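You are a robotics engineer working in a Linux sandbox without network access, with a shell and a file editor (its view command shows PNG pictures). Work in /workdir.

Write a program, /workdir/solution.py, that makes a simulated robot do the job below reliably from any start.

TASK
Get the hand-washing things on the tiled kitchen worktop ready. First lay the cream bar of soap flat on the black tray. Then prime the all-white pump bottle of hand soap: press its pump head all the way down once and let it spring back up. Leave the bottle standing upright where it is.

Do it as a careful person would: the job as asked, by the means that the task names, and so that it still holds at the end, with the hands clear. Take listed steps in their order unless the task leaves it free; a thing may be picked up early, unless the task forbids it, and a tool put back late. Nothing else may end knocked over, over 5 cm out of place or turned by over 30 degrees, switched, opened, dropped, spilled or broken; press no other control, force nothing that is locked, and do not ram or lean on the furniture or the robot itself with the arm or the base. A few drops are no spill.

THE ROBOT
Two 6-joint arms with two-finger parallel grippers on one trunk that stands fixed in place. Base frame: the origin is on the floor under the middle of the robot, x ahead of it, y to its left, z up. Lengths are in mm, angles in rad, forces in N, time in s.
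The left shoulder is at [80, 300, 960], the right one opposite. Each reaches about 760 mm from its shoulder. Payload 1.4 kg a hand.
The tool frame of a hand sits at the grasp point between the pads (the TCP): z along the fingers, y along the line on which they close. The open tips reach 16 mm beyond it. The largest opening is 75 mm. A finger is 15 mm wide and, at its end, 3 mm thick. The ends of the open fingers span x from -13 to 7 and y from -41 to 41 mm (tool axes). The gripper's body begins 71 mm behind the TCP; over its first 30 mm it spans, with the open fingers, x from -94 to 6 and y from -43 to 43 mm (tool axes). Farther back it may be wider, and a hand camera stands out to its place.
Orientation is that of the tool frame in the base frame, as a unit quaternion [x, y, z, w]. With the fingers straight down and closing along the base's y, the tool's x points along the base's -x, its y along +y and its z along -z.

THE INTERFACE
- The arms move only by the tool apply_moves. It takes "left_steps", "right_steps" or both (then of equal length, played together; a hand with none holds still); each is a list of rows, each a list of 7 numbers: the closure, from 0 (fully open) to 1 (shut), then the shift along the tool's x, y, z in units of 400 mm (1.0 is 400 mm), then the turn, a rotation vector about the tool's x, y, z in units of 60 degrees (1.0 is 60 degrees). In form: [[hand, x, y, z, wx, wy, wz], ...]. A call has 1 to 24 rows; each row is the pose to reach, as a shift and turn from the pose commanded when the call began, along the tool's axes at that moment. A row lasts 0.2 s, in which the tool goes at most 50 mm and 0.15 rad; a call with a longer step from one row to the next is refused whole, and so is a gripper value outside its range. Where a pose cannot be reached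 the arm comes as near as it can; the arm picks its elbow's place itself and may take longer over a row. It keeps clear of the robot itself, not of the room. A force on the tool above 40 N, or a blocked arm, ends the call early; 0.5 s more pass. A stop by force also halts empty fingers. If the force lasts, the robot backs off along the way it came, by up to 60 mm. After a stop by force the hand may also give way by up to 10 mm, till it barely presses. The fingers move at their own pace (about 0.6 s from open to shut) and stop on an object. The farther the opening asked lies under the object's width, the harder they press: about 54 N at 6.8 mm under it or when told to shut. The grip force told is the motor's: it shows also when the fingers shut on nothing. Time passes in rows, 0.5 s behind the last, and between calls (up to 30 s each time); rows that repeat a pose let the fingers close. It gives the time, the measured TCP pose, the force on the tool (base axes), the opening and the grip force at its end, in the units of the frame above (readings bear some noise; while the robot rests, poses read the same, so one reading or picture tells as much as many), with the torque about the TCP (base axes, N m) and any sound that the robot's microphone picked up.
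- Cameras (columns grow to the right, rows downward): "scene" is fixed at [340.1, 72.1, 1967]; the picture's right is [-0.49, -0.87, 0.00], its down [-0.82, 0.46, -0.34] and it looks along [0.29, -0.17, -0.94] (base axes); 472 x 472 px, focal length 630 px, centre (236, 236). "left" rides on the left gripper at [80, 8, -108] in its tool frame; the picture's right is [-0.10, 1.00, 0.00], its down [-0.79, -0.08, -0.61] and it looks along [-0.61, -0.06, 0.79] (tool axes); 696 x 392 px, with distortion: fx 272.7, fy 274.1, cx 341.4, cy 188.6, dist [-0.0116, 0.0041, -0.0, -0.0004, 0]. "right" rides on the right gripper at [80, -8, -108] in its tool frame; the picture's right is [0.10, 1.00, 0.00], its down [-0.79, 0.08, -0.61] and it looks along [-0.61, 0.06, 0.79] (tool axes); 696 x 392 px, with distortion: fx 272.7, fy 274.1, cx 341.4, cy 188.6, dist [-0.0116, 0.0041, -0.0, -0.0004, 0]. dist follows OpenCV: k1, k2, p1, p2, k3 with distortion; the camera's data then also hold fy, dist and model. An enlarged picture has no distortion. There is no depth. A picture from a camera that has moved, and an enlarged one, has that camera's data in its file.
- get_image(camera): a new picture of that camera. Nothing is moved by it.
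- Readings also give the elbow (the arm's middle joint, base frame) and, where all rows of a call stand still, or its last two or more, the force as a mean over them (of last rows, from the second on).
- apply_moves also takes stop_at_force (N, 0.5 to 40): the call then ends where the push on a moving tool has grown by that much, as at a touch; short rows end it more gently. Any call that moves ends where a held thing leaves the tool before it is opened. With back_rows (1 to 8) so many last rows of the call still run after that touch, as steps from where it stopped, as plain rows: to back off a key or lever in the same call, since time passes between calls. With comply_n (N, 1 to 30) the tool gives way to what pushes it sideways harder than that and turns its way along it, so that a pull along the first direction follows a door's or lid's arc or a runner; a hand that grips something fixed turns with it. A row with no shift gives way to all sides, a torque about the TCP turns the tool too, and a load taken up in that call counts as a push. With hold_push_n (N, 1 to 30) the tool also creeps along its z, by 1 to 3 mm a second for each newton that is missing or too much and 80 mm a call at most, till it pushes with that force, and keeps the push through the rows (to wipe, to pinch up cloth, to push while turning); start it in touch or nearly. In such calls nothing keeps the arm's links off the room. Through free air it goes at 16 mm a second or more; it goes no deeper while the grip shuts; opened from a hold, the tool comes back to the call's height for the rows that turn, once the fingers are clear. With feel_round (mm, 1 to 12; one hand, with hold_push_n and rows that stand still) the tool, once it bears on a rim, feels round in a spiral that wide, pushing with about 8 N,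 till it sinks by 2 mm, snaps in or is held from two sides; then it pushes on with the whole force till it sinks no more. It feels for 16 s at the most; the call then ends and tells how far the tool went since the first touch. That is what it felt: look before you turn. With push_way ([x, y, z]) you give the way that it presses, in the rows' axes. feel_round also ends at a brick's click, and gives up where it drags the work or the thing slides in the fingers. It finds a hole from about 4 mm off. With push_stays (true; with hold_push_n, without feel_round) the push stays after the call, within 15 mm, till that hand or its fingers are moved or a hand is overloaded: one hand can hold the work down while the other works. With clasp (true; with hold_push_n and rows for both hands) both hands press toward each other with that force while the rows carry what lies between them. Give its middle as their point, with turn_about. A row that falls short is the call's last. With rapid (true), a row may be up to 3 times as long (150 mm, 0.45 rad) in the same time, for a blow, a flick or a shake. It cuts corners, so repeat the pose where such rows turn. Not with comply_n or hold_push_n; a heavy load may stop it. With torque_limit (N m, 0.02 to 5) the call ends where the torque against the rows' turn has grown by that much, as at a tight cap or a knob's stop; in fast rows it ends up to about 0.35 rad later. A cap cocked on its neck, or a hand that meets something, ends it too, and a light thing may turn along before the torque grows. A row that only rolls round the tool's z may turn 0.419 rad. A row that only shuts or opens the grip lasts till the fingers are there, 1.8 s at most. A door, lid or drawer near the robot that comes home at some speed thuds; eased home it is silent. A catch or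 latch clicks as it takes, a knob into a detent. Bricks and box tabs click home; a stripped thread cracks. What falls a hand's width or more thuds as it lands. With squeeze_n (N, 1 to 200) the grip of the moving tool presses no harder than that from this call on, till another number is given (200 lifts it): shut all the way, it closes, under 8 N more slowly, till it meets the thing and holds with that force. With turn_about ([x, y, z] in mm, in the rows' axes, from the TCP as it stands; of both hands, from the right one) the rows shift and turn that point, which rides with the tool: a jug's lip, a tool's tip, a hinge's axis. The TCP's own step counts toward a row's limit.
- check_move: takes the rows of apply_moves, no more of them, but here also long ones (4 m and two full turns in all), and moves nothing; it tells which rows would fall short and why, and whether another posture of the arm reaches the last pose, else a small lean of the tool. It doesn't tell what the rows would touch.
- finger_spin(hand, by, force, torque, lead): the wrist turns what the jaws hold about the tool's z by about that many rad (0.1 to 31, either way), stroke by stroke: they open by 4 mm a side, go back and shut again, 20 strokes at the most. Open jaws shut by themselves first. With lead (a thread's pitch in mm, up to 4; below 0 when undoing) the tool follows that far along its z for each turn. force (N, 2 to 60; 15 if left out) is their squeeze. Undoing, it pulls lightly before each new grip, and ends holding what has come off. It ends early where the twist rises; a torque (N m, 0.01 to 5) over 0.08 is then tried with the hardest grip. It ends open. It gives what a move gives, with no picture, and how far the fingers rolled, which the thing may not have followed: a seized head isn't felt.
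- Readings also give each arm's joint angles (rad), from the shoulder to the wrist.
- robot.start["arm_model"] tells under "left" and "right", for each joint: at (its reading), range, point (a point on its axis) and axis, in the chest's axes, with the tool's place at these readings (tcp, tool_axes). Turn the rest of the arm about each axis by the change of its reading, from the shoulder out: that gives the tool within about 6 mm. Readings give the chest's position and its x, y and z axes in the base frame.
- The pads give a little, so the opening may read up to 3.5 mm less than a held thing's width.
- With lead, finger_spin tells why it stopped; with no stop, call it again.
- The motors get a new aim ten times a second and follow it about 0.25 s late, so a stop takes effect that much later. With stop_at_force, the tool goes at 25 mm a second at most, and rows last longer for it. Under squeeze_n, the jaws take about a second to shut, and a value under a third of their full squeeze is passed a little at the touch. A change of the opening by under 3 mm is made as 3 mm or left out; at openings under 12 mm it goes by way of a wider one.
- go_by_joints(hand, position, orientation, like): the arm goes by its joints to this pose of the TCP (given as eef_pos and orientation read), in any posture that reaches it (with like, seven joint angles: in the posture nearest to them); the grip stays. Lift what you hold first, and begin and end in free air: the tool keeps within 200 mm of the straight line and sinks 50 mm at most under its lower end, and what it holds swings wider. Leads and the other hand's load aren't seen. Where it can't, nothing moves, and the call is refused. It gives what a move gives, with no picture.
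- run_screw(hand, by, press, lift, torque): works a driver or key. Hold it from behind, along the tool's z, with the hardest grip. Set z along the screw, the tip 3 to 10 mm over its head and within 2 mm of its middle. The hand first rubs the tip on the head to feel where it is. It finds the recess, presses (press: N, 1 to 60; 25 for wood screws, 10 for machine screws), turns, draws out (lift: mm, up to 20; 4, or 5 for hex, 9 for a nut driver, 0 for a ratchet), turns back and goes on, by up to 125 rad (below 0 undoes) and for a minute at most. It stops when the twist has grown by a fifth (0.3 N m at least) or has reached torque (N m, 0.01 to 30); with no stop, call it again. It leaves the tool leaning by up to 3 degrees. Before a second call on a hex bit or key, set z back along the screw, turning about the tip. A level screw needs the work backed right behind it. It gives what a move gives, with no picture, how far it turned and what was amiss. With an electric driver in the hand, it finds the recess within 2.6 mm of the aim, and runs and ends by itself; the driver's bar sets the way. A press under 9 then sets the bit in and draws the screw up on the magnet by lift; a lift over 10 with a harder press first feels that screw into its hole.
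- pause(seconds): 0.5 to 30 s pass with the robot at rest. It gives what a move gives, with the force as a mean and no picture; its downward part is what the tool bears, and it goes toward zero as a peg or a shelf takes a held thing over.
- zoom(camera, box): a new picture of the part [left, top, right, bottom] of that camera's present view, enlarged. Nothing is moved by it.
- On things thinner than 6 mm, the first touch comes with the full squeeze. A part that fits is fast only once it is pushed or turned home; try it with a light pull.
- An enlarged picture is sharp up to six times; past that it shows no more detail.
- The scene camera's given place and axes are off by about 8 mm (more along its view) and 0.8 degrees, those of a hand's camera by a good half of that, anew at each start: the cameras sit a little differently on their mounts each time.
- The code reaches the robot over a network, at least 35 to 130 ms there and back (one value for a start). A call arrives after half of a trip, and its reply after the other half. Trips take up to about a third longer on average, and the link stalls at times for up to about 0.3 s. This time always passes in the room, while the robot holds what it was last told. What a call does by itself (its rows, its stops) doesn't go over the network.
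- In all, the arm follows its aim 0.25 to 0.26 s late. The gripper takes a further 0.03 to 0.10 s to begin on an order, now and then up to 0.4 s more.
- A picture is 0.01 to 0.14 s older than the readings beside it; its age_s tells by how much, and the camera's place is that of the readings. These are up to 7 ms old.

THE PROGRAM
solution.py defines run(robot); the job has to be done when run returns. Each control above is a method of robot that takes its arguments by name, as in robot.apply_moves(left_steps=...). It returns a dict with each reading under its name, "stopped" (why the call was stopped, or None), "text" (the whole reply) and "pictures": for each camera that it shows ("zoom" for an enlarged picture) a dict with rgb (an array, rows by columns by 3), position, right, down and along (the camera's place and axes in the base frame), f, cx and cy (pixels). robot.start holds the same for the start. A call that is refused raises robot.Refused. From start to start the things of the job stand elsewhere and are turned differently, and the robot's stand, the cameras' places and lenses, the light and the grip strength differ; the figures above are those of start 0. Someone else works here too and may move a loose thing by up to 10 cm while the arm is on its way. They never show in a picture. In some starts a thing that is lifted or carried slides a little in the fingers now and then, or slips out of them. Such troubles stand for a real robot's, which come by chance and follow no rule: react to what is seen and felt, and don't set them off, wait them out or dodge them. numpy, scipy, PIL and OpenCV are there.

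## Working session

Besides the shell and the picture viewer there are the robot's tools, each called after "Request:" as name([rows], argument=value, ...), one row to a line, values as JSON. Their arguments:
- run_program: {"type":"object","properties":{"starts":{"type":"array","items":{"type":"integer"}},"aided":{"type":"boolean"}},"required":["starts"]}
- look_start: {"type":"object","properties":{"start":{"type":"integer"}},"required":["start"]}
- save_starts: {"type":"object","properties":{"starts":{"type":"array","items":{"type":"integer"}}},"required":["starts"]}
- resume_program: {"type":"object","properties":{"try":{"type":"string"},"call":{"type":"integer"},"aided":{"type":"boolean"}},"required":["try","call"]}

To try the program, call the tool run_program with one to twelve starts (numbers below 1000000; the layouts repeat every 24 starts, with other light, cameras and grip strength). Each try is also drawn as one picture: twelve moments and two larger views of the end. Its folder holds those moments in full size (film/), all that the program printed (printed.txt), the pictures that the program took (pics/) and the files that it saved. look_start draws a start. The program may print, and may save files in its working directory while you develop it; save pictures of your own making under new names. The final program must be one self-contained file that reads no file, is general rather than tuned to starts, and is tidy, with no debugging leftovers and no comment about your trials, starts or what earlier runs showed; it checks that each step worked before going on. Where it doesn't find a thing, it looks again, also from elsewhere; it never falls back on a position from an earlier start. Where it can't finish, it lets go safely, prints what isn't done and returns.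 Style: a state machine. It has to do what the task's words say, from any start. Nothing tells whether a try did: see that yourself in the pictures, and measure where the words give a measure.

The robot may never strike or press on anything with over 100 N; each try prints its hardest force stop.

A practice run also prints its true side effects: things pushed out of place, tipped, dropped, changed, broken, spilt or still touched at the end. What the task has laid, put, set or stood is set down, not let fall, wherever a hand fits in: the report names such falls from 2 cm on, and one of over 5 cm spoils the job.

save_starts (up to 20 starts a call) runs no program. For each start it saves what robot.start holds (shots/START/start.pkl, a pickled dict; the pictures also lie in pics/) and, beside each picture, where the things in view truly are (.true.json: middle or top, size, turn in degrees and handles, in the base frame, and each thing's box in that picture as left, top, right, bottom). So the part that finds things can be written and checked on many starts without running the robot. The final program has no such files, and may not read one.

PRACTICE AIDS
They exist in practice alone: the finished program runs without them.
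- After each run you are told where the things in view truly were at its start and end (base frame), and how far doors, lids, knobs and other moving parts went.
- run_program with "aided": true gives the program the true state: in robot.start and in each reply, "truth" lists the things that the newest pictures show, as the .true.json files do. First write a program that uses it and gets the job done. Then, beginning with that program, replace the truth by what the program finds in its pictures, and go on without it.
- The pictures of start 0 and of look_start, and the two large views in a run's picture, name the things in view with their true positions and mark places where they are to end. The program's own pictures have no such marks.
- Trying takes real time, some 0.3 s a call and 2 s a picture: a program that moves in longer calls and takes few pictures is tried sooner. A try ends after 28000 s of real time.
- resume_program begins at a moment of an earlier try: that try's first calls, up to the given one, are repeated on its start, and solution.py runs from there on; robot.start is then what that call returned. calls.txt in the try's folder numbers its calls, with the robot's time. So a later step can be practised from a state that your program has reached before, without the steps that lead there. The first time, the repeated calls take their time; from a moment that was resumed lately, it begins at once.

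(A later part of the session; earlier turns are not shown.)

Request:
run_program(starts=[2,22], aided=true)

```text
start 2: the program ran to its end; ended at 126 s after 106 calls; force stops 0; side effects: none; picture: runs/067_start2/film.png
truly, at the start (base frame, mm): bar of soap middle [627.0, 86.0, 892.0], turned -134.0 degrees; tea tray top [636.0, -260.0, 886.0], turned -77.0 degrees; hand soap pump middle [646.0, -301.0, 1051.0], slid to -0.0 (shut 0.0, open 13.0); left burner knob middle [507.0, -430.0, 780.0], turned to -0.0 degrees (shut 0.0, open 150.0); lacquer tray middle [636.0, -260.0, 890.0], turned -77.0 degrees; rear burner knob middle [507.0, -430.0, 700.0], turned to 0.0 degrees (shut 0.0, open 150.0); hand soap bottle middle [647.0, -309.0, 957.0], turned -167.0 degrees; chopstick drawer middle [702.0, -61.0, 767.0], slid to 0.0 (shut 0.0, open 400.0); right sink cupboard door middle [523.0, 448.0, 505.0], turned to 0.0 degrees (shut 0.0, open 100.0); fish grill drawer middle [602.0, -655.0, 704.0], slid to 0.0 (shut 0.0, open 320.0)
truly, at the end (base frame, mm): bar of soap middle [627.0, 86.0, 892.0], turned -134.0 degrees; tea tray top [636.0, -260.0, 886.0], turned -77.0 degrees; hand soap pump middle [647.0, -300.0, 1051.0], slid to -0.0 (shut 0.0, open 13.0); hand soap bottle middle [648.0, -308.0, 957.0], turned -167.0 degrees; lacquer tray middle [636.0, -260.0, 890.0], turned -77.0 degrees; chopstick drawer middle [702.0, -61.0, 767.0], slid to 0.0 (shut 0.0, open 400.0)
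truly, parts that move: hand soap pump slides from 0 (shut) to 13 (open) mm: -0 at the start, -0 to 6.1 on the way, -0 at the end; left burner knob turns from 0 (shut) to 150 (open) degrees: -0 at the start, -0 to -0 on the way, -0 at the end; rear burner knob turns from 0 (shut) to 150 (open) degrees: 0 at the start, 0 to 0 on the way, 0 at the end; chopstick drawer slides from 0 (shut) to 400 (open) mm: 0 at the start, 0 to 0 on the way, 0 at the end; right sink cupboard door turns from 0 (shut) to 100 (open) degrees: 0 at the start, 0 to 0 on the way, 0 at the end; fish grill drawer slides from 0 (shut) to 320 (open) mm: 0 at the start, 0 to 0 on the way, 0 at the end

start 22: the program ran to its end; ended at 119 s after 98 calls; force stops 0; side effects: none; picture: runs/067_start22/film.png
truly, at the start (base frame, mm): bar of soap middle [688.0, 101.0, 892.0], turned -12.0 degrees; tea tray top [794.0, -136.0, 885.0], turned -77.0 degrees; hand soap pump middle [804.0, -177.0, 1050.0], slid to -0.0 (shut 0.0, open 13.0); left burner knob middle [507.0, -480.0, 780.0], turned to 0.0 degrees (shut 0.0, open 150.0); rear burner knob middle [507.0, -480.0, 700.0], turned to 0.0 degrees (shut 0.0, open 150.0); chopstick drawer middle [702.0, -111.0, 767.0], slid to 0.0 (shut 0.0, open 400.0); right sink cupboard door middle [523.0, 398.0, 505.0], turned to 0.0 degrees (shut 0.0, open 100.0); lacquer tray middle [794.0, -136.0, 889.0], turned -77.0 degrees; hand soap bottle middle [806.0, -185.0, 957.0], turned -166.0 degrees
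truly, at the end (base frame, mm): bar of soap middle [688.0, 101.0, 892.0], turned -12.0 degrees; tea tray top [794.0, -136.0, 885.0], turned -76.0 degrees; hand soap pump middle [804.0, -177.0, 1050.0], slid to -0.0 (shut 0.0, open 13.0); hand soap bottle middle [806.0, -185.0, 957.0], turned -166.0 degrees; lacquer tray middle [794.0, -136.0, 889.0], turned -76.0 degrees; chopstick drawer middle [702.0, -111.0, 767.0], slid to 0.0 (shut 0.0, open 400.0); kettle plug middle [1161.0, -100.0, 985.0], turned -90.0 degrees
truly, parts that move: hand soap pump slides from 0 (shut) to 13 (open) mm: -0 at the start, -0 to 6.3 on the way, -0 at the end; left burner knob turns from 0 (shut) to 150 (open) degrees: 0 at the start, 0 to 0 on the way, 0 at the end; rear burner knob turns from 0 (shut) to 150 (open) degrees: 0 at the start, 0 to 0 on the way, 0 at the end; chopstick drawer slides from 0 (shut) to 400 (open) mm: 0 at the start, 0 to 0 on the way, 0 at the end; right sink cupboard door turns from 0 (shut) to 100 (open) degrees: 0 at the start, 0 to 0 on the way, 0 at the end
```

```bash
cd /workdir && cp solution_v1.py solution.py; grep "^M " runs/067_*/trace.txt | cut -c1-330
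```

```text
runs/067_start2/trace.txt:M fine 0.10:3.2mm/7N/e0.101 0.11:3.9mm/7N/e0.104 0.12:4.7mm/7N/e0.117 0.13:5.3mm/8N/e0.133 0.14:5.7mm/10N/e0.152 0.16:6.1mm/10N/e0.166 0.17:-0.0mm/1N/e0.175 row 2 (right hand): the arm was blocked (hand on 
runs/067_start2/trace.txt:M one row 0.06:1.5mm/4N/e0.044 0.08:1.7mm/5N/e0.076 0.10:3.2mm/5N/e0.085 0.12:4.0mm/6N/e0.097 0.14:5.2mm/8N/e0.121 0.16:5.7mm/11N/e0.156 0.18:-0.0mm/2N/e0.171 row 1 (right hand): the arm was blocked (hand on 
runs/067_start2/trace.txt:M coarse 0.08:2.1mm/6N/e0.061 0.12:4.0mm/8N/e0.099 0.16:5.9mm/11N/e0.155 0.20:-0.0mm/2N/e0.186 row 4 (right hand): the arm was blocked (hand on 
runs/067_start22/trace.txt:M fine 0.09:2.2mm/3N/e0.088 0.10:3.3mm/3N/e0.103 0.11:3.2mm/4N/e0.108 0.12:3.8mm/4N/e0.127 0.13:3.8mm/5N/e0.135 0.15:5.3mm/7N/e0.150 0.16:-0.0mm/-0N/e0.160 row 2 (right hand): the arm was blocked (hand on 
runs/067_start22/trace.txt:M one row 0.08:2.2mm/4N/e0.083 0.10:3.8mm/6N/e0.104 0.12:3.7mm/4N/e0.125 0.14:4.6mm/7N/e0.128 0.16:5.4mm/8N/e0.152 0.18:-0.0mm/0N/e0.169 row 1 (right hand): the arm was blocked (hand on 
runs/067_start22/trace.txt:M coarse 0.10:3.1mm/4N/e0.093 0.14:4.7mm/4N/e0.129 0.18:6.3mm/7N/e0.179 0.22:-0.0mm/1N/e0.213 row 4 (right hand): the arm was blocked (hand on 
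```

```bash
cd /workdir && md5sum solution.py solution_v1.py && wc -l solution.py && ls runs | tail -5
```

```text
1b10d2dc05515ddab8252da93242a4d8  solution.py
1b10d2dc05515ddab8252da93242a4d8  solution_v1.py
1804 solution.py
066_start4809
066_start4810
066_start4811
067_start2
067_start22
```

Request:
run_program(starts=[4812,4813,4814,4815,4816,4817,4818,4819,4820,4821,4822,4823], aided=false)

```text
start 4812: the program ran to its end; ended at 179 s after 146 calls; force stops 0; side effects: none; picture: runs/068_start4812/film.png
truly, at the start (base frame, mm): bar of soap middle [632.0, 170.0, 892.0], turned 79.0 degrees; tea tray top [685.0, -177.0, 885.0], turned 114.0 degrees; hand soap pump middle [668.0, -139.0, 1050.0], slid to -0.0 (shut 0.0, open 13.0); left burner knob middle [507.0, -430.0, 780.0], turned to -0.0 degrees (shut 0.0, open 150.0); rear burner knob middle [507.0, -430.0, 700.0], turned to -0.0 degrees (shut 0.0, open 150.0); lacquer tray middle [685.0, -177.0, 889.0], turned 114.0 degrees; hand soap bottle middle [665.0, -131.0, 957.0], turned 24.0 degrees; chopstick drawer middle [702.0, -61.0, 767.0], slid to 0.0 (shut 0.0, open 400.0); right sink cupboard door middle [523.0, 448.0, 505.0], turned to 0.0 degrees (shut 0.0, open 100.0); fish grill drawer middle [602.0, -655.0, 704.0], slid to 0.0 (shut 0.0, open 320.0)
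truly, at the end (base frame, mm): bar of soap middle [677.0, -230.0, 897.0], turned 41.0 degrees; tea tray top [685.0, -177.0, 885.0], turned 114.0 degrees; hand soap pump middle [668.0, -139.0, 1050.0], slid to -0.0 (shut 0.0, open 13.0); left burner knob middle [507.0, -430.0, 780.0], turned to -0.0 degrees (shut 0.0, open 150.0); rear burner knob middle [507.0, -430.0, 700.0], turned to -0.0 degrees (shut 0.0, open 150.0); hand soap bottle middle [665.0, -131.0, 957.0], turned 24.0 degrees; lacquer tray middle [685.0, -177.0, 889.0], turned 114.0 degrees
truly, parts that move: hand soap pump slides from 0 (shut) to 13 (open) mm: -0 at the start, -0 to 2.1 on the way, -0 at the end; left burner knob turns from 0 (shut) to 150 (open) degrees: -0 at the start, -0 to -0 on the way, -0 at the end; rear burner knob turns from 0 (shut) to 150 (open) degrees: -0 at the start, -0 to -0 on the way, -0 at the end; chopstick drawer slides from 0 (shut) to 400 (open) mm: 0 at the start, 0 to 0 on the way, 0 at the end; right sink cupboard door turns from 0 (shut) to 100 (open) degrees: 0 at the start, 0 to 0 on the way, 0 at the end; fish grill drawer slides from 0 (shut) to 320 (open) mm: 0 at the start, 0 to 0 on the way, 0 at the end

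start 4813: the program ran to its end; ended at 213 s after 171 calls; force stops 0; side effects: none; picture: runs/068_start4813/film.png
truly, at the start (base frame, mm): bar of soap middle [658.0, 71.0, 892.0], turned 37.0 degrees; tea tray top [687.0, -121.0, 885.0], turned -180.0 degrees; hand soap pump middle [645.0, -121.0, 1050.0], slid to -0.0 (shut 0.0, open 13.0); rear burner knob middle [507.0, -430.0, 700.0], turned to 0.0 degrees (shut 0.0, open 150.0); hand soap bottle middle [637.0, -121.0, 957.0], turned 90.0 degrees; lacquer tray middle [687.0, -121.0, 889.0], turned -180.0 degrees; chopstick drawer middle [702.0, -61.0, 767.0], slid to 0.0 (shut 0.0, open 400.0); right sink cupboard door middle [523.0, 448.0, 505.0], turned to 0.0 degrees (shut 0.0, open 100.0); fish grill drawer middle [602.0, -655.0, 704.0], slid to 0.0 (shut 0.0, open 320.0)
truly, at the end (base frame, mm): bar of soap middle [588.0, -69.0, 897.0], turned 3.0 degrees; hand soap pump middle [645.0, -121.0, 1050.0], slid to -0.0 (shut 0.0, open 13.0); left burner knob middle [507.0, -430.0, 780.0], turned to 0.0 degrees (shut 0.0, open 150.0); rear burner knob middle [507.0, -430.0, 700.0], turned to 0.0 degrees (shut 0.0, open 150.0); hand soap bottle middle [637.0, -121.0, 957.0], turned 90.0 degrees; lacquer tray middle [687.0, -121.0, 889.0], turned -180.0 degrees
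truly, parts that move: hand soap pump slides from 0 (shut) to 13 (open) mm: -0 at the start, -0 to 2 on the way, -0 at the end; rear burner knob turns from 0 (shut) to 150 (open) degrees: 0 at the start, 0 to 0 on the way, 0 at the end; chopstick drawer slides from 0 (shut) to 400 (open) mm: 0 at the start, 0 to 0 on the way, 0 at the end; right sink cupboard door turns from 0 (shut) to 100 (open) degrees: 0 at the start, 0 to 0 on the way, 0 at the end; fish grill drawer slides from 0 (shut) to 320 (open) mm: 0 at the start, 0 to 0 on the way, 0 at the end; left burner knob turns from 0 (shut) to 150 (open) degrees: 0 at the start, 0 to 0 on the way, 0 at the end
drag: the finger has slipped off the soap

start 4814: the program ran to its end; ended at 175 s after 138 calls; force stops 0; side effects: none; picture: runs/068_start4814/film.png
truly, at the start (base frame, mm): bar of soap middle [765.0, 109.0, 892.0], turned -111.0 degrees; tea tray top [699.0, -100.0, 885.0], turned -10.0 degrees; hand soap pump middle [740.0, -107.0, 1050.0], slid to -0.0 (shut 0.0, open 13.0); left burner knob middle [507.0, -430.0, 780.0], turned to 0.0 degrees (shut 0.0, open 150.0); rear burner knob middle [507.0, -430.0, 700.0], turned to 0.0 degrees (shut 0.0, open 150.0); lacquer tray middle [699.0, -100.0, 889.0], turned -10.0 degrees; chopstick drawer middle [702.0, -61.0, 767.0], slid to 0.0 (shut 0.0, open 400.0); hand soap bottle middle [748.0, -108.0, 957.0], turned -100.0 degrees; right sink cupboard door middle [523.0, 448.0, 505.0], turned to 0.0 degrees (shut 0.0, open 100.0); fish grill drawer middle [602.0, -655.0, 704.0], slid to 0.0 (shut 0.0, open 320.0)
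truly, at the end (base frame, mm): bar of soap middle [642.0, -36.0, 897.0], turned -179.0 degrees; tea tray top [699.0, -100.0, 885.0], turned -10.0 degrees; hand soap pump middle [740.0, -107.0, 1050.0], slid to -0.0 (shut 0.0, open 13.0); left burner knob middle [507.0, -430.0, 780.0], turned to 0.0 degrees (shut 0.0, open 150.0); rear burner knob middle [507.0, -430.0, 700.0], turned to 0.0 degrees (shut 0.0, open 150.0); lacquer tray middle [699.0, -100.0, 889.0], turned -10.0 degrees
truly, parts that move: hand soap pump slides from 0 (shut) to 13 (open) mm: -0 at the start, -0 to 2.3 on the way, -0 at the end; left burner knob turns from 0 (shut) to 150 (open) degrees: 0 at the start, 0 to 0 on the way, 0 at the end; rear burner knob turns from 0 (shut) to 150 (open) degrees: 0 at the start, 0 to 0 on the way, 0 at the end; chopstick drawer slides from 0 (shut) to 400 (open) mm: 0 at the start, 0 to 0 on the way, 0 at the end; right sink cupboard door turns from 0 (shut) to 100 (open) degrees: 0 at the start, 0 to 0 on the way, 0 at the end; fish grill drawer slides from 0 (shut) to 320 (open) mm: 0 at the start, 0 to 0 on the way, 0 at the end

start 4815: the program ran to its end; ended at 173 s after 145 calls; force stops 0; side effects: none; picture: runs/068_start4815/film.png
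truly, at the start (base frame, mm): bar of soap middle [587.0, 75.0, 892.0], turned 114.0 degrees; tea tray top [742.0, -166.0, 885.0], turned 110.0 degrees; hand soap pump middle [728.0, -127.0, 1050.0], slid to -0.0 (shut 0.0, open 13.0); left burner knob middle [507.0, -480.0, 780.0], turned to 0.0 degrees (shut 0.0, open 150.0); rear burner knob middle [507.0, -480.0, 700.0], turned to -0.0 degrees (shut 0.0, open 150.0); lacquer tray middle [742.0, -166.0, 889.0], turned 110.0 degrees; chopstick drawer middle [702.0, -111.0, 767.0], slid to 0.0 (shut 0.0, open 400.0); hand soap bottle middle [725.0, -119.0, 957.0], turned 20.0 degrees; right sink cupboard door middle [523.0, 398.0, 505.0], turned to 0.0 degrees (shut 0.0, open 100.0)
truly, at the end (base frame, mm): bar of soap middle [725.0, -213.0, 897.0], turned -162.0 degrees; tea tray top [742.0, -166.0, 885.0], turned 110.0 degrees; hand soap pump middle [728.0, -127.0, 1050.0], slid to -0.0 (shut 0.0, open 13.0); left burner knob middle [507.0, -480.0, 780.0], turned to 0.0 degrees (shut 0.0, open 150.0); rear burner knob middle [507.0, -480.0, 700.0], turned to -0.0 degrees (shut 0.0, open 150.0); hand soap bottle middle [725.0, -119.0, 957.0], turned 20.0 degrees; lacquer tray middle [742.0, -166.0, 889.0], turned 110.0 degrees
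truly, parts that move: hand soap pump slides from 0 (shut) to 13 (open) mm: -0 at the start, -0 to 1.9 on the way, -0 at the end; left burner knob turns from 0 (shut) to 150 (open) degrees: 0 at the start, 0 to 0 on the way, 0 at the end; rear burner knob turns from 0 (shut) to 150 (open) degrees: -0 at the start, -0 to -0 on the way, -0 at the end; chopstick drawer slides from 0 (shut) to 400 (open) mm: 0 at the start, 0 to 0 on the way, 0 at the end; right sink cupboard door turns from 0 (shut) to 100 (open) degrees: 0 at the start, 0 to 0 on the way, 0 at the end

start 4816: the program ran to its end; ended at 227 s after 186 calls; force stops 0; side effects: none; picture: runs/068_start4816/film.png
truly, at the start (base frame, mm): bar of soap middle [623.0, 64.0, 892.0], turned 139.0 degrees; tea tray top [739.0, -241.0, 885.0], turned 87.0 degrees; hand soap pump middle [741.0, -199.0, 1050.0], slid to -0.0 (shut 0.0, open 13.0); left burner knob middle [507.0, -430.0, 780.0], turned to -0.0 degrees (shut 0.0, open 150.0); rear burner knob middle [507.0, -430.0, 700.0], turned to -0.0 degrees (shut 0.0, open 150.0); lacquer tray middle [739.0, -241.0, 889.0], turned 87.0 degrees; hand soap bottle middle [742.0, -191.0, 957.0], turned -3.0 degrees; chopstick drawer middle [702.0, -61.0, 767.0], slid to 0.0 (shut 0.0, open 400.0); right sink cupboard door middle [523.0, 448.0, 505.0], turned to 0.0 degrees (shut 0.0, open 100.0); fish grill drawer middle [602.0, -655.0, 704.0], slid to 0.0 (shut 0.0, open 320.0)
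truly, at the end (base frame, mm): bar of soap middle [697.0, -327.0, 897.0], turned 177.0 degrees; tea tray top [739.0, -241.0, 885.0], turned 87.0 degrees; hand soap pump middle [741.0, -199.0, 1050.0], slid to -0.0 (shut 0.0, open 13.0); left burner knob middle [507.0, -430.0, 780.0], turned to -0.0 degrees (shut 0.0, open 150.0); rear burner knob middle [507.0, -430.0, 700.0], turned to -0.0 degrees (shut 0.0, open 150.0); lacquer tray middle [739.0, -241.0, 889.0], turned 87.0 degrees; hand soap bottle middle [742.0, -191.0, 957.0], turned -3.0 degrees
truly, parts that move: hand soap pump slides from 0 (shut) to 13 (open) mm: -0 at the start, -0 to 1.4 on the way, -0 at the end; left burner knob turns from 0 (shut) to 150 (open) degrees: -0 at the start, -0 to -0 on the way, -0 at the end; rear burner knob turns from 0 (shut) to 150 (open) degrees: -0 at the start, -0 to -0 on the way, -0 at the end; chopstick drawer slides from 0 (shut) to 400 (open) mm: 0 at the start, 0 to 0 on the way, 0 at the end; right sink cupboard door turns from 0 (shut) to 100 (open) degrees: 0 at the start, 0 to 0 on the way, 0 at the end; fish grill drawer slides from 0 (shut) to 320 (open) mm: 0 at the start, 0 to 0 on the way, 0 at the end
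pick: the left hand does not hold the soap
carry: the right arm stopped in row 6 (right hand): the held thing left the tool; the commanded pose is now the measured one

start 4817: the program ran to its end; ended at 163 s after 129 calls; force stops 0; side effects: none; picture: runs/068_start4817/film.png
truly, at the start (base frame, mm): bar of soap middle [576.0, 88.0, 892.0], turned 91.0 degrees; tea tray top [783.0, -122.0, 885.0], turned -117.0 degrees; hand soap pump middle [764.0, -159.0, 1050.0], slid to -0.0 (shut 0.0, open 13.0); left burner knob middle [507.0, -480.0, 780.0], turned to 0.0 degrees (shut 0.0, open 150.0); rear burner knob middle [507.0, -480.0, 700.0], turned to 0.0 degrees (shut 0.0, open 150.0); chopstick drawer middle [702.0, -111.0, 767.0], slid to 0.0 (shut 0.0, open 400.0); hand soap bottle middle [760.0, -166.0, 957.0], turned 153.0 degrees; right sink cupboard door middle [523.0, 398.0, 505.0], turned to 0.0 degrees (shut 0.0, open 100.0); lacquer tray middle [783.0, -122.0, 889.0], turned -117.0 degrees
truly, at the end (base frame, mm): bar of soap middle [698.0, -193.0, 897.0], turned 148.0 degrees; tea tray top [783.0, -122.0, 885.0], turned -117.0 degrees; hand soap pump middle [764.0, -159.0, 1050.0], slid to -0.0 (shut 0.0, open 13.0); left burner knob middle [507.0, -480.0, 780.0], turned to 0.0 degrees (shut 0.0, open 150.0); rear burner knob middle [507.0, -480.0, 700.0], turned to 0.0 degrees (shut 0.0, open 150.0); hand soap bottle middle [760.0, -166.0, 957.0], turned 153.0 degrees
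truly, parts that move: hand soap pump slides from 0 (shut) to 13 (open) mm: -0 at the start, -0 to 1.8 on the way, -0 at the end; left burner knob turns from 0 (shut) to 150 (open) degrees: 0 at the start, 0 to 0 on the way, 0 at the end; rear burner knob turns from 0 (shut) to 150 (open) degrees: 0 at the start, 0 to 0 on the way, 0 at the end; chopstick drawer slides from 0 (shut) to 400 (open) mm: 0 at the start, 0 to 0 on the way, 0 at the end; right sink cupboard door turns from 0 (shut) to 100 (open) degrees: 0 at the start, 0 to 0 on the way, 0 at the end

start 4818: the program ran to its end; ended at 349 s after 308 calls; force stops 0; side effects: none; picture: runs/068_start4818/film.png
truly, at the start (base frame, mm): bar of soap middle [627.0, -74.0, 892.0], turned -48.0 degrees; tea tray top [653.0, -277.0, 886.0], turned -177.0 degrees; hand soap pump middle [612.0, -279.0, 1051.0], slid to -0.0 (shut 0.0, open 13.0); left burner knob middle [507.0, -430.0, 780.0], turned to 0.0 degrees (shut 0.0, open 150.0); hand soap bottle middle [603.0, -280.0, 958.0], turned 93.0 degrees; rear burner knob middle [507.0, -430.0, 700.0], turned to 0.0 degrees (shut 0.0, open 150.0); lacquer tray middle [653.0, -277.0, 890.0], turned -177.0 degrees; chopstick drawer middle [702.0, -61.0, 767.0], slid to 0.0 (shut 0.0, open 400.0); right sink cupboard door middle [523.0, 448.0, 505.0], turned to 0.0 degrees (shut 0.0, open 100.0); fish grill drawer middle [602.0, -655.0, 704.0], slid to 0.0 (shut 0.0, open 320.0)
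truly, at the end (base frame, mm): bar of soap middle [565.0, -337.0, 898.0], turned -4.0 degrees; tea tray top [653.0, -277.0, 886.0], turned -177.0 degrees; hand soap pump middle [612.0, -279.0, 1051.0], slid to -0.0 (shut 0.0, open 13.0); hand soap bottle middle [603.0, -280.0, 958.0], turned 93.0 degrees; left burner knob middle [507.0, -430.0, 780.0], turned to 0.0 degrees (shut 0.0, open 150.0); lacquer tray middle [653.0, -277.0, 890.0], turned -177.0 degrees; rear burner knob middle [507.0, -430.0, 700.0], turned to 0.0 degrees (shut 0.0, open 150.0)
truly, parts that move: hand soap pump slides from 0 (shut) to 13 (open) mm: -0 at the start, -0 to 1.5 on the way, -0 at the end; left burner knob turns from 0 (shut) to 150 (open) degrees: 0 at the start, 0 to 0 on the way, 0 at the end; rear burner knob turns from 0 (shut) to 150 (open) degrees: 0 at the start, 0 to 0 on the way, 0 at the end; chopstick drawer slides from 0 (shut) to 400 (open) mm: 0 at the start, 0 to 0 on the way, 0 at the end; right sink cupboard door turns from 0 (shut) to 100 (open) degrees: 0 at the start, 0 to 0 on the way, 0 at the end; fish grill drawer slides from 0 (shut) to 320 (open) mm: 0 at the start, 0 to 0 on the way, 0 at the end
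carry: the right arm stopped in row 9 (right hand): the held thing left the tool; the commanded pose is now the measured one
carry: the right arm stopped in row 9 (right hand): the held thing left the tool; the commanded pose is now the measured one
survey: the soap is not in sight
survey: the soap is not in sight

start 4819: the program ran to its end; ended at 187 s after 156 calls; force stops 0; side effects: none; picture: runs/068_start4819/film.png
truly, at the start (base frame, mm): bar of soap middle [681.0, 184.0, 894.0], turned -147.0 degrees; tea tray top [659.0, -89.0, 886.0], turned 153.0 degrees; hand soap pump middle [622.0, -70.0, 1051.0], slid to -0.0 (shut 0.0, open 13.0); left burner knob middle [507.0, -430.0, 780.0], turned to 0.0 degrees (shut 0.0, open 150.0); rear burner knob middle [507.0, -430.0, 700.0], turned to 0.0 degrees (shut 0.0, open 150.0); hand soap bottle middle [615.0, -67.0, 958.0], turned 63.0 degrees; lacquer tray middle [659.0, -89.0, 890.0], turned 153.0 degrees; chopstick drawer middle [702.0, -61.0, 767.0], slid to 0.0 (shut 0.0, open 400.0); right sink cupboard door middle [523.0, 448.0, 505.0], turned to 0.0 degrees (shut 0.0, open 100.0); fish grill drawer middle [602.0, -655.0, 704.0], slid to 0.0 (shut 0.0, open 320.0)
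truly, at the end (base frame, mm): bar of soap middle [723.0, -156.0, 897.0], turned -168.0 degrees; tea tray top [659.0, -89.0, 886.0], turned 153.0 degrees; hand soap pump middle [622.0, -70.0, 1051.0], slid to -0.0 (shut 0.0, open 13.0); left burner knob middle [507.0, -430.0, 780.0], turned to 0.0 degrees (shut 0.0, open 150.0); rear burner knob middle [507.0, -430.0, 700.0], turned to 0.0 degrees (shut 0.0, open 150.0); hand soap bottle middle [615.0, -67.0, 958.0], turned 63.0 degrees; lacquer tray middle [659.0, -89.0, 890.0], turned 153.0 degrees
truly, parts that move: hand soap pump slides from 0 (shut) to 13 (open) mm: -0 at the start, -0 to 1.6 on the way, -0 at the end; left burner knob turns from 0 (shut) to 150 (open) degrees: 0 at the start, 0 to 0 on the way, 0 at the end; rear burner knob turns from 0 (shut) to 150 (open) degrees: 0 at the start, 0 to 0 on the way, 0 at the end; chopstick drawer slides from 0 (shut) to 400 (open) mm: 0 at the start, 0 to 0 on the way, 0 at the end; right sink cupboard door turns from 0 (shut) to 100 (open) degrees: 0 at the start, 0 to 0 on the way, 0 at the end; fish grill drawer slides from 0 (shut) to 320 (open) mm: 0 at the start, 0 to 0 on the way, 0 at the end

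start 4820: the program ran to its end; ended at 166 s after 122 calls; force stops 0; side effects: none; picture: runs/068_start4820/film.png
truly, at the start (base frame, mm): bar of soap middle [691.0, 161.0, 892.0], turned 72.0 degrees; tea tray top [709.0, -28.0, 885.0], turned 12.0 degrees; hand soap pump middle [750.0, -19.0, 1050.0], slid to -0.0 (shut 0.0, open 13.0); left burner knob middle [507.0, -430.0, 780.0], turned to 0.0 degrees (shut 0.0, open 150.0); rear burner knob middle [507.0, -430.0, 700.0], turned to 0.0 degrees (shut 0.0, open 150.0); chopstick drawer middle [702.0, -61.0, 767.0], slid to 0.0 (shut 0.0, open 400.0); lacquer tray middle [709.0, -28.0, 889.0], turned 12.0 degrees; right sink cupboard door middle [523.0, 448.0, 505.0], turned to 0.0 degrees (shut 0.0, open 100.0); fish grill drawer middle [602.0, -655.0, 704.0], slid to 0.0 (shut 0.0, open 320.0)
truly, at the end (base frame, mm): bar of soap middle [626.0, 8.0, 897.0], turned 17.0 degrees; tea tray top [709.0, -28.0, 885.0], turned 12.0 degrees; hand soap pump middle [750.0, -19.0, 1050.0], slid to -0.0 (shut 0.0, open 13.0); left burner knob middle [507.0, -430.0, 780.0], turned to 0.0 degrees (shut 0.0, open 150.0); rear burner knob middle [507.0, -430.0, 700.0], turned to 0.0 degrees (shut 0.0, open 150.0)
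truly, parts that move: hand soap pump slides from 0 (shut) to 13 (open) mm: -0 at the start, -0 to 1.7 on the way, -0 at the end; left burner knob turns from 0 (shut) to 150 (open) degrees: 0 at the start, 0 to 0 on the way, 0 at the end; rear burner knob turns from 0 (shut) to 150 (open) degrees: 0 at the start, 0 to 0 on the way, 0 at the end; chopstick drawer slides from 0 (shut) to 400 (open) mm: 0 at the start, 0 to 0 on the way, 0 at the end; right sink cupboard door turns from 0 (shut) to 100 (open) degrees: 0 at the start, 0 to 0 on the way, 0 at the end; fish grill drawer slides from 0 (shut) to 320 (open) mm: 0 at the start, 0 to 0 on the way, 0 at the end

start 4821: the program ran to its end; ended at 201 s after 156 calls; force stops 0; side effects: none; picture: runs/068_start4821/film.png
truly, at the start (base frame, mm): bar of soap middle [626.0, 120.0, 892.0], turned -63.0 degrees; tea tray top [633.0, -220.0, 886.0], turned -155.0 degrees; hand soap pump middle [596.0, -238.0, 1051.0], slid to -0.0 (shut 0.0, open 13.0); left burner knob middle [507.0, -430.0, 780.0], turned to 0.0 degrees (shut 0.0, open 150.0); hand soap bottle middle [588.0, -241.0, 958.0], turned 115.0 degrees; lacquer tray middle [633.0, -220.0, 890.0], turned -155.0 degrees; rear burner knob middle [507.0, -430.0, 700.0], turned to 0.0 degrees (shut 0.0, open 150.0); chopstick drawer middle [702.0, -61.0, 767.0], slid to 0.0 (shut 0.0, open 400.0); right sink cupboard door middle [523.0, 448.0, 505.0], turned to 0.0 degrees (shut 0.0, open 100.0); fish grill drawer middle [602.0, -655.0, 704.0], slid to 0.0 (shut 0.0, open 320.0)
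truly, at the end (base frame, mm): bar of soap middle [688.0, -156.0, 897.0], turned -28.0 degrees; tea tray top [633.0, -220.0, 886.0], turned -155.0 degrees; hand soap pump middle [596.0, -238.0, 1051.0], slid to -0.0 (shut 0.0, open 13.0); hand soap bottle middle [588.0, -242.0, 958.0], turned 115.0 degrees; left burner knob middle [507.0, -430.0, 780.0], turned to 0.0 degrees (shut 0.0, open 150.0); lacquer tray middle [633.0, -220.0, 890.0], turned -155.0 degrees; rear burner knob middle [507.0, -430.0, 700.0], turned to 0.0 degrees (shut 0.0, open 150.0)
truly, parts that move: hand soap pump slides from 0 (shut) to 13 (open) mm: -0 at the start, -0 to 1.6 on the way, -0 at the end; left burner knob turns from 0 (shut) to 150 (open) degrees: 0 at the start, 0 to 0 on the way, 0 at the end; rear burner knob turns from 0 (shut) to 150 (open) degrees: 0 at the start, 0 to 0 on the way, 0 at the end; chopstick drawer slides from 0 (shut) to 400 (open) mm: 0 at the start, 0 to 0 on the way, 0 at the end; right sink cupboard door turns from 0 (shut) to 100 (open) degrees: 0 at the start, 0 to 0 on the way, 0 at the end; fish grill drawer slides from 0 (shut) to 320 (open) mm: 0 at the start, 0 to 0 on the way, 0 at the end

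start 4822: the program ran to its end; ended at 219 s after 167 calls; force stops 0; side effects: none; picture: runs/068_start4822/film.png
truly, at the start (base frame, mm): bar of soap middle [688.0, 101.0, 892.0], turned -12.0 degrees; tea tray top [794.0, -136.0, 885.0], turned -77.0 degrees; hand soap pump middle [804.0, -177.0, 1050.0], slid to -0.0 (shut 0.0, open 13.0); left burner knob middle [507.0, -480.0, 780.0], turned to 0.0 degrees (shut 0.0, open 150.0); rear burner knob middle [507.0, -480.0, 700.0], turned to -0.0 degrees (shut 0.0, open 150.0); chopstick drawer middle [702.0, -111.0, 767.0], slid to 0.0 (shut 0.0, open 400.0); right sink cupboard door middle [523.0, 398.0, 505.0], turned to 0.0 degrees (shut 0.0, open 100.0); lacquer tray middle [794.0, -136.0, 889.0], turned -77.0 degrees; hand soap bottle middle [806.0, -185.0, 957.0], turned -166.0 degrees
truly, at the end (base frame, mm): bar of soap middle [747.0, -102.0, 897.0], turned 10.0 degrees; tea tray top [794.0, -136.0, 885.0], turned -77.0 degrees; hand soap pump middle [804.0, -177.0, 1050.0], slid to -0.0 (shut 0.0, open 13.0); left burner knob middle [507.0, -480.0, 780.0], turned to 0.0 degrees (shut 0.0, open 150.0); rear burner knob middle [507.0, -480.0, 700.0], turned to -0.0 degrees (shut 0.0, open 150.0)
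truly, parts that move: hand soap pump slides from 0 (shut) to 13 (open) mm: -0 at the start, -0 to 1.3 on the way, -0 at the end; left burner knob turns from 0 (shut) to 150 (open) degrees: 0 at the start, 0 to 0 on the way, 0 at the end; rear burner knob turns from 0 (shut) to 150 (open) degrees: -0 at the start, -0 to -0 on the way, -0 at the end; chopstick drawer slides from 0 (shut) to 400 (open) mm: 0 at the start, 0 to 0 on the way, 0 at the end; right sink cupboard door turns from 0 (shut) to 100 (open) degrees: 0 at the start, 0 to 0 on the way, 0 at the end
carry: the right arm stopped in row 10 (right hand): the held thing left the tool; the commanded pose is now the measured one
carry: the right arm stopped in row 10 (right hand): the held thing left the tool; the commanded pose is now the measured one

start 4823: the program ran to its end; ended at 168 s after 135 calls; force stops 0; side effects: none; picture: runs/068_start4823/film.png
truly, at the start (base frame, mm): bar of soap middle [635.0, 108.0, 892.0], turned -119.0 degrees; tea tray top [670.0, -145.0, 886.0], turned 8.0 degrees; hand soap pump middle [712.0, -139.0, 1051.0], slid to -0.0 (shut 0.0, open 13.0); left burner knob middle [507.0, -430.0, 780.0], turned to 0.0 degrees (shut 0.0, open 150.0); rear burner knob middle [507.0, -430.0, 700.0], turned to 0.0 degrees (shut 0.0, open 150.0); lacquer tray middle [670.0, -145.0, 890.0], turned 8.0 degrees; hand soap bottle middle [720.0, -138.0, 957.0], turned -82.0 degrees; chopstick drawer middle [702.0, -61.0, 767.0], slid to 0.0 (shut 0.0, open 400.0); right sink cupboard door middle [523.0, 448.0, 505.0], turned to 0.0 degrees (shut 0.0, open 100.0); fish grill drawer middle [602.0, -655.0, 704.0], slid to 0.0 (shut 0.0, open 320.0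)
truly, at the end (base frame, mm): bar of soap middle [598.0, -103.0, 898.0], turned -173.0 degrees; tea tray top [670.0, -145.0, 886.0], turned 8.0 degrees; hand soap pump middle [712.0, -139.0, 1051.0], slid to -0.0 (shut 0.0, open 13.0); left burner knob middle [507.0, -430.0, 780.0], turned to 0.0 degrees (shut 0.0, open 150.0); rear burner knob middle [507.0, -430.0, 700.0], turned to 0.0 degrees (shut 0.0, open 150.0); lacquer tray middle [670.0, -145.0, 890.0], turned 8.0 degrees; hand soap bottle middle [720.0, -138.0, 957.0], turned -83.0 degrees
truly, parts that move: hand soap pump slides from 0 (shut) to 13 (open) mm: -0 at the start, -0 to 1.7 on the way, -0 at the end; left burner knob turns from 0 (shut) to 150 (open) degrees: 0 at the start, 0 to 0 on the way, 0 at the end; rear burner knob turns from 0 (shut) to 150 (open) degrees: 0 at the start, 0 to 0 on the way, 0 at the end; chopstick drawer slides from 0 (shut) to 400 (open) mm: 0 at the start, 0 to 0 on the way, 0 at the end; right sink cupboard door turns from 0 (shut) to 100 (open) degrees: 0 at the start, 0 to 0 on the way, 0 at the end; fish grill drawer slides from 0 (shut) to 320 (open) mm: 0 at the start, 0 to 0 on the way, 0 at the end
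```

```bash
cd /workdir && md5sum solution.py solution_v1.py && for s in 4812 4813 4814 4815 4816 4817 4818 4819 4820 4821 4822 4823; do echo "== $s"; cat runs/068_start$s/printed.txt; done; ls runs/068_start4818 runs/068_start4818/film; ls parts tools
```

```text
1b10d2dc05515ddab8252da93242a4d8  solution.py
1b10d2dc05515ddab8252da93242a4d8  solution_v1.py
== 4812
== 4813
drag: the finger has slipped off the soap
== 4814
== 4815
== 4816
pick: the left hand does not hold the soap
carry: the right arm stopped in row 6 (right hand): the held thing left the tool; the commanded pose is now the measured one
== 4817
== 4818
carry: the right arm stopped in row 9 (right hand): the held thing left the tool; the commanded pose is now the measured one
carry: the right arm stopped in row 9 (right hand): the held thing left the tool; the commanded pose is now the measured one
survey: the soap is not in sight
survey: the soap is not in sight
== 4819
== 4820
== 4821
== 4822
carry: the right arm stopped in row 10 (right hand): the held thing left the tool; the commanded pose is now the measured one
carry: the right arm stopped in row 10 (right hand): the held thing left the tool; the commanded pose is now the measured one
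== 4823
runs/068_start4818:
calls.txt
film
film.png
pics
printed.txt
solution.py

runs/068_start4818/film:
00_0s.png
01_23s.png
02_48s.png
03_62s.png
04_89s.png
05_117s.png
06_148s.png
07_177s.png
08_222s.png
09_247s.png
10_310s.png
11_349s.png
parts:
p1_base.py
p2_vision.py
p3_tiles.py
p4_arm.py
p5_plan.py
p6_job.py

tools:
a_.py
after.py
blk.py
blk2.py
blk3.py
bnew.py
bshape.py
bshow.py
bstat.py
btest.py
btruth.pkl
cal.py
d1.py
d10.py
d11.py
d12.py
d13.py
d2.py
d3.py
d4.py
d5.py
d6.py
d7.py
d8.py
d9.py
data.py
dragtest.py
e1.py
e_.py
ed.py
exp_press.py
far9.py
ffit.py
fitjoint.py
fric.py
ftest.py
glare.py
job.pkl
jobs
lag.npy
lag2.py
lagfit.py
lay.py
layouts.pkl
lg.py
margins.py
mc.py
mont.py
moved.py
off.py
ov.py
plantest.py
presstest.py
pumpset.pkl
pumpset.py
pumptest.py
pumpview.py
pushfit.py
pushset.pkl
pushtest.py
puttest.py
pv.py
reach.py
regtest.py
replay.py
rp.py
sag.py
shots.py
soap.npy
soapcand.py
soapfit.pkl
soapfit.py
soapneg.py
soapset.pkl
soapset.py
soaptest.py
sol_dev.py
sp.py
summ.py
t1.py
t2441.py
t5.py
trayset.pkl
trayset.py
traytest.npy
traytest.py
traytest2.py
views.pkl
vtest.py
wtest.pkl
wtest.py
z2.py
zshow.py
ztest.py
```

View /workdir/runs/068_start4818/film.png

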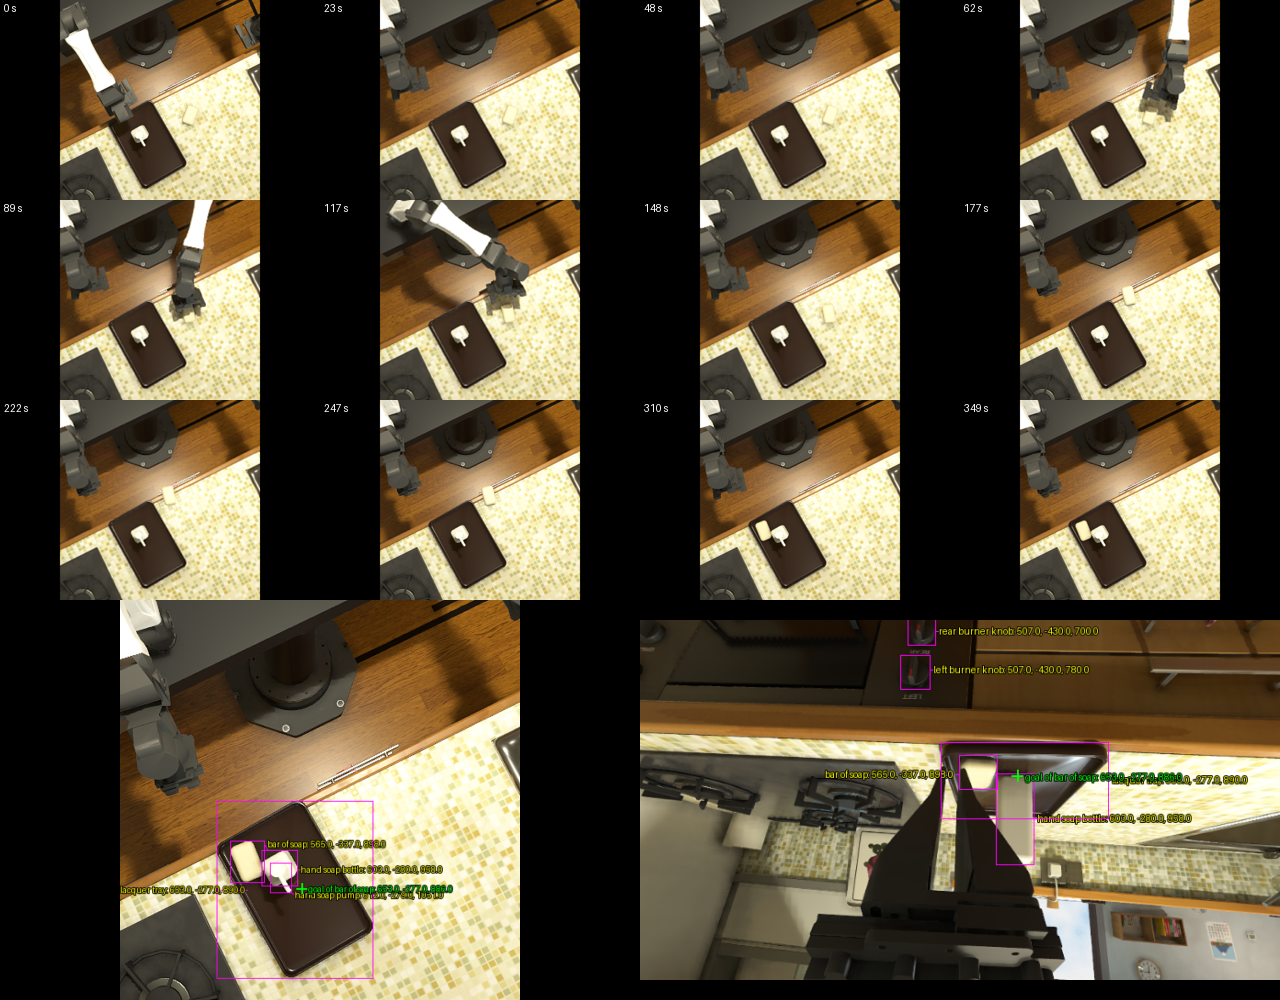

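```bash
cd /workdir && grep -n "^def \|^class \|^    def " solution.py
```

```text
57:class Trouble(Exception):
61:class NotInSight(Trouble):
65:class OutOfReach(Trouble):
71:def turn(axis, angle):
83:def apply(R, v):
87:def transposed(R):
91:def matrix(rotvec):
96:def rotvec(R):
100:def attitude(heading, tilt, roll=0.0):
105:def level(heading):
111:def half_turns(angle):
116:def combinations(*values):
121:def local(place, points):
129:def placed(place, points):
135:def outside(uv, half, corner):
141:def outline(half, corner, z=0.0, steps=4):
150:class Kinematics:
156:    def __init__(self, start, hand):
165:    def angles(self, readings):
168:    def chain(self, q):
179:    def forward(self, q):
182:    def jacobian(self, q, point=np.zeros(3)):
187:    def inverse(self, p, R):
203:    def bent(self, q):
207:    def give(self, q, force, point=TIP):
211:    def slack(self, q):
215:    def bearing(self, p):
218:    def distance(self, p):
227:def blur(image, sigma):
231:def detail(image, seen, fine, coarse):
238:def sample(image, uv):
246:class View:
249:    def __init__(self, picture):
260:    def moved(self, p, R):
265:    def behind(self, balls):
275:    def without_glints(self, width):
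282:    def stretch(self, xy):
286:    def project(self, points):
291:    def ray(self, uv):
296:    def shows(self, uv):
300:    def scale(self, point):
304:    def plan(self, points):
310:def ground(step, z):
316:def stencil(half, corner, yaw, step, grow=0.0):
323:def mean_under(image, mask):
327:def peaks(scores, points, yaws, count, apart):
341:def block(half, corner, low, high, bevel):
350:def drum(radius, low, high):
362:def shares(shape):
368:def silhouette(view, shape, place, base):
393:def share_in_sight(view, shape, place, base):
398:def fit_outline(view, shape, guess, merit, spread, offsets=([0], [0], [0], [0]), gaps=(3.5, 1.2)):
432:def contrast(inner, outer):
437:def paleness(view):
443:def tray_places(view):
456:def fit_tray(view, guess, rise=0):
458:    def merit(deep, inner, outer):
466:def tile_tones(view):
472:def soap_places(view):
492:def fit_soap(view, guess, base, shift=5.0):
496:    def merit(deep, inner, outer):
510:def bottle_merit(view, tray, places):
515:    def merit(deep, inner, outer):
523:def bottle_places(view, tray):
540:def fit_bottle(view, tray, guess):
548:def fit_pump(view, head, yaw):
577:class Tiles:
582:    def __init__(self, views):
597:    def grain(self, tones, seen):
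600:    def room(self, points):
604:    def in_sight(self, view, points):
610:    def matches(self, view, search):
632:    def resect(view, expected, seen_at, truly_at, tolerance):
663:    def locate(self, expected):
681:def finger_offset(views):
691:    def merit(offsets, gap):
718:def hand_balls(opening):
723:def line(poses, steps):
730:def tool_frame(pose):
736:def poses_at(points, heading, tilt, roll=0.0):
740:def raised(pose, height):
744:class Calibration:
751:    def __init__(self, kinematics):
755:    def covariance(self, q):
759:    def offsets(self, q):
762:    def frame(self, q):
768:    def readings(self, p, R):
776:    def learn(self, q, p, R):
792:class Arm:
795:    def __init__(self, robot, hand):
809:    def note(self, reply):
813:    def pose(self):
817:    def base_offset(self):
820:    def joints(self, pose):
825:    def readings(self, pose):
828:    def holds_soap(self):
831:    def balls(self):
840:    def send(self, aims, **options):
854:    def follow(self, aims, stride):
869:    def sag(self, q):
873:    def move(self, *poses, stride=30):
882:    def settle(self, pose, tolerance=2.0):
890:    def bear_down(self, pose, force, stride, pull=0.0):
895:    def rise(self, pose):
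906:    def go_home(self):
913:    def grip(self, closure):
917:    def let_go(self):
922:    def picture(self, box=None):
931:    def find_fingers(self):
938:    def past_fingers(self, box=None):
944:    def look(self, tiles):
955:def both(a, b):
961:class Layout:
968:    def off_tray(self, points):
971:    def off_bottle(self, points):
974:    def gap(self, points, touching=()):
988:    def clearance(self, arm, poses, balls, touching=()):
997:def soap_outline(places):
1002:def strain(arm, poses):
1008:def cheapest(costs, further, batch=100):
1022:def crowding(clearance, wanted):
1031:def withdrawn(arm, poses, distance, swing=0.0):
1039:def way_out(arm, layout, poses, balls):
1045:def find_route(arm, layout, goal, hold=None):
1054:    def further(k):
1076:def plan_lookouts(arm):
1082:def plan_survey(arm, layout, tiles):
1098:class Hold:
1105:    def poses(self, places, base, skew=0.0, lean=0.0):
1110:    def balls(self, opening):
1120:def drawn_back(poses, distance):
1126:def plan_grasp(arm, layout, hold):
1134:    def further(k):
1145:def plan_put(arm, layout, hold, places, base, costs):
1153:    def further(k):
1165:def places_before(arm, points, turns):
1171:def plan_put_on_tray(arm, layout, hold):
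1183:class Handiness:
1187:    def __init__(self, arms, layout, tiles):
1199:    def overreach(self, arm, places):
1204:    def hindrance(self, arm, places):
1209:    def room(self, places):
1214:    def __call__(self, places, arms):
1221:def plan_put_on_tiles(arm, layout, hold, handiness):
1237:def top_edges(soap):
1247:def hooks(arm, layout):
1266:def plan_drag(arm, layout, handiness):
1282:    def ends(k):
1286:    def further(k):
1300:def steady_force(arm, q, contact):
1306:def plan_press(arm, layout, head):
1322:    def further(k):
1333:class Overhead:
1336:    def __init__(self, robot):
1341:    def corrected(self, picture):
1345:    def whole(self):
1348:    def around(self, point, reach):
1355:    def sweep(self, shift=0.0):
1359:    def closer(self, view, point, reach, balls=NO_BALLS):
1363:    def find_distance(self, others):
1369:    def find_tray(self, views, balls=NO_BALLS):
1376:    def find_bottle(self, views, tray, balls):
1389:    def find_things(self, others=(), balls=NO_BALLS):
1395:    def confirms(self, layout, balls):
1405:    def find_soap(self, layout, tiles, views, guesses=()):
1428:class Pump:
1431:    def __init__(self, bottle):
1435:    def direction(self, view):
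1441:    def sight(self, view):
1450:    def under_fingers(self, arm):
1465:def shift(place, former, radius=100):
1470:class Job:
1473:    def __init__(self, robot):
1482:    def run(self):
1501:    def prepare(self):
1510:    def survey(self):
1537:    def search(self):
1550:    def calibrate(self):
1566:    def choose(self):
1584:    def drag(self):
1602:    def pick(self):
1614:    def carry(self):
1628:    def put(self):
1642:    def aim(self):
1658:    def touch(self):
1674:    def press(self):
1698:    def recover(self):
1709:    def give_up(self):
1719:    def plan_delivery(self, arm, hold):
1728:    def watch(self):
1738:    def travel(self, route, stride=30):
1754:    def approach(self, pose):
1759:    def lift(self):
1768:    def retire(self):
1775:    def clear_away(self):
1784:    def sight_soap(self):
1794:    def over_pump(self, back, height):
1798:    def check_hold(self):
1803:def run(robot):
```

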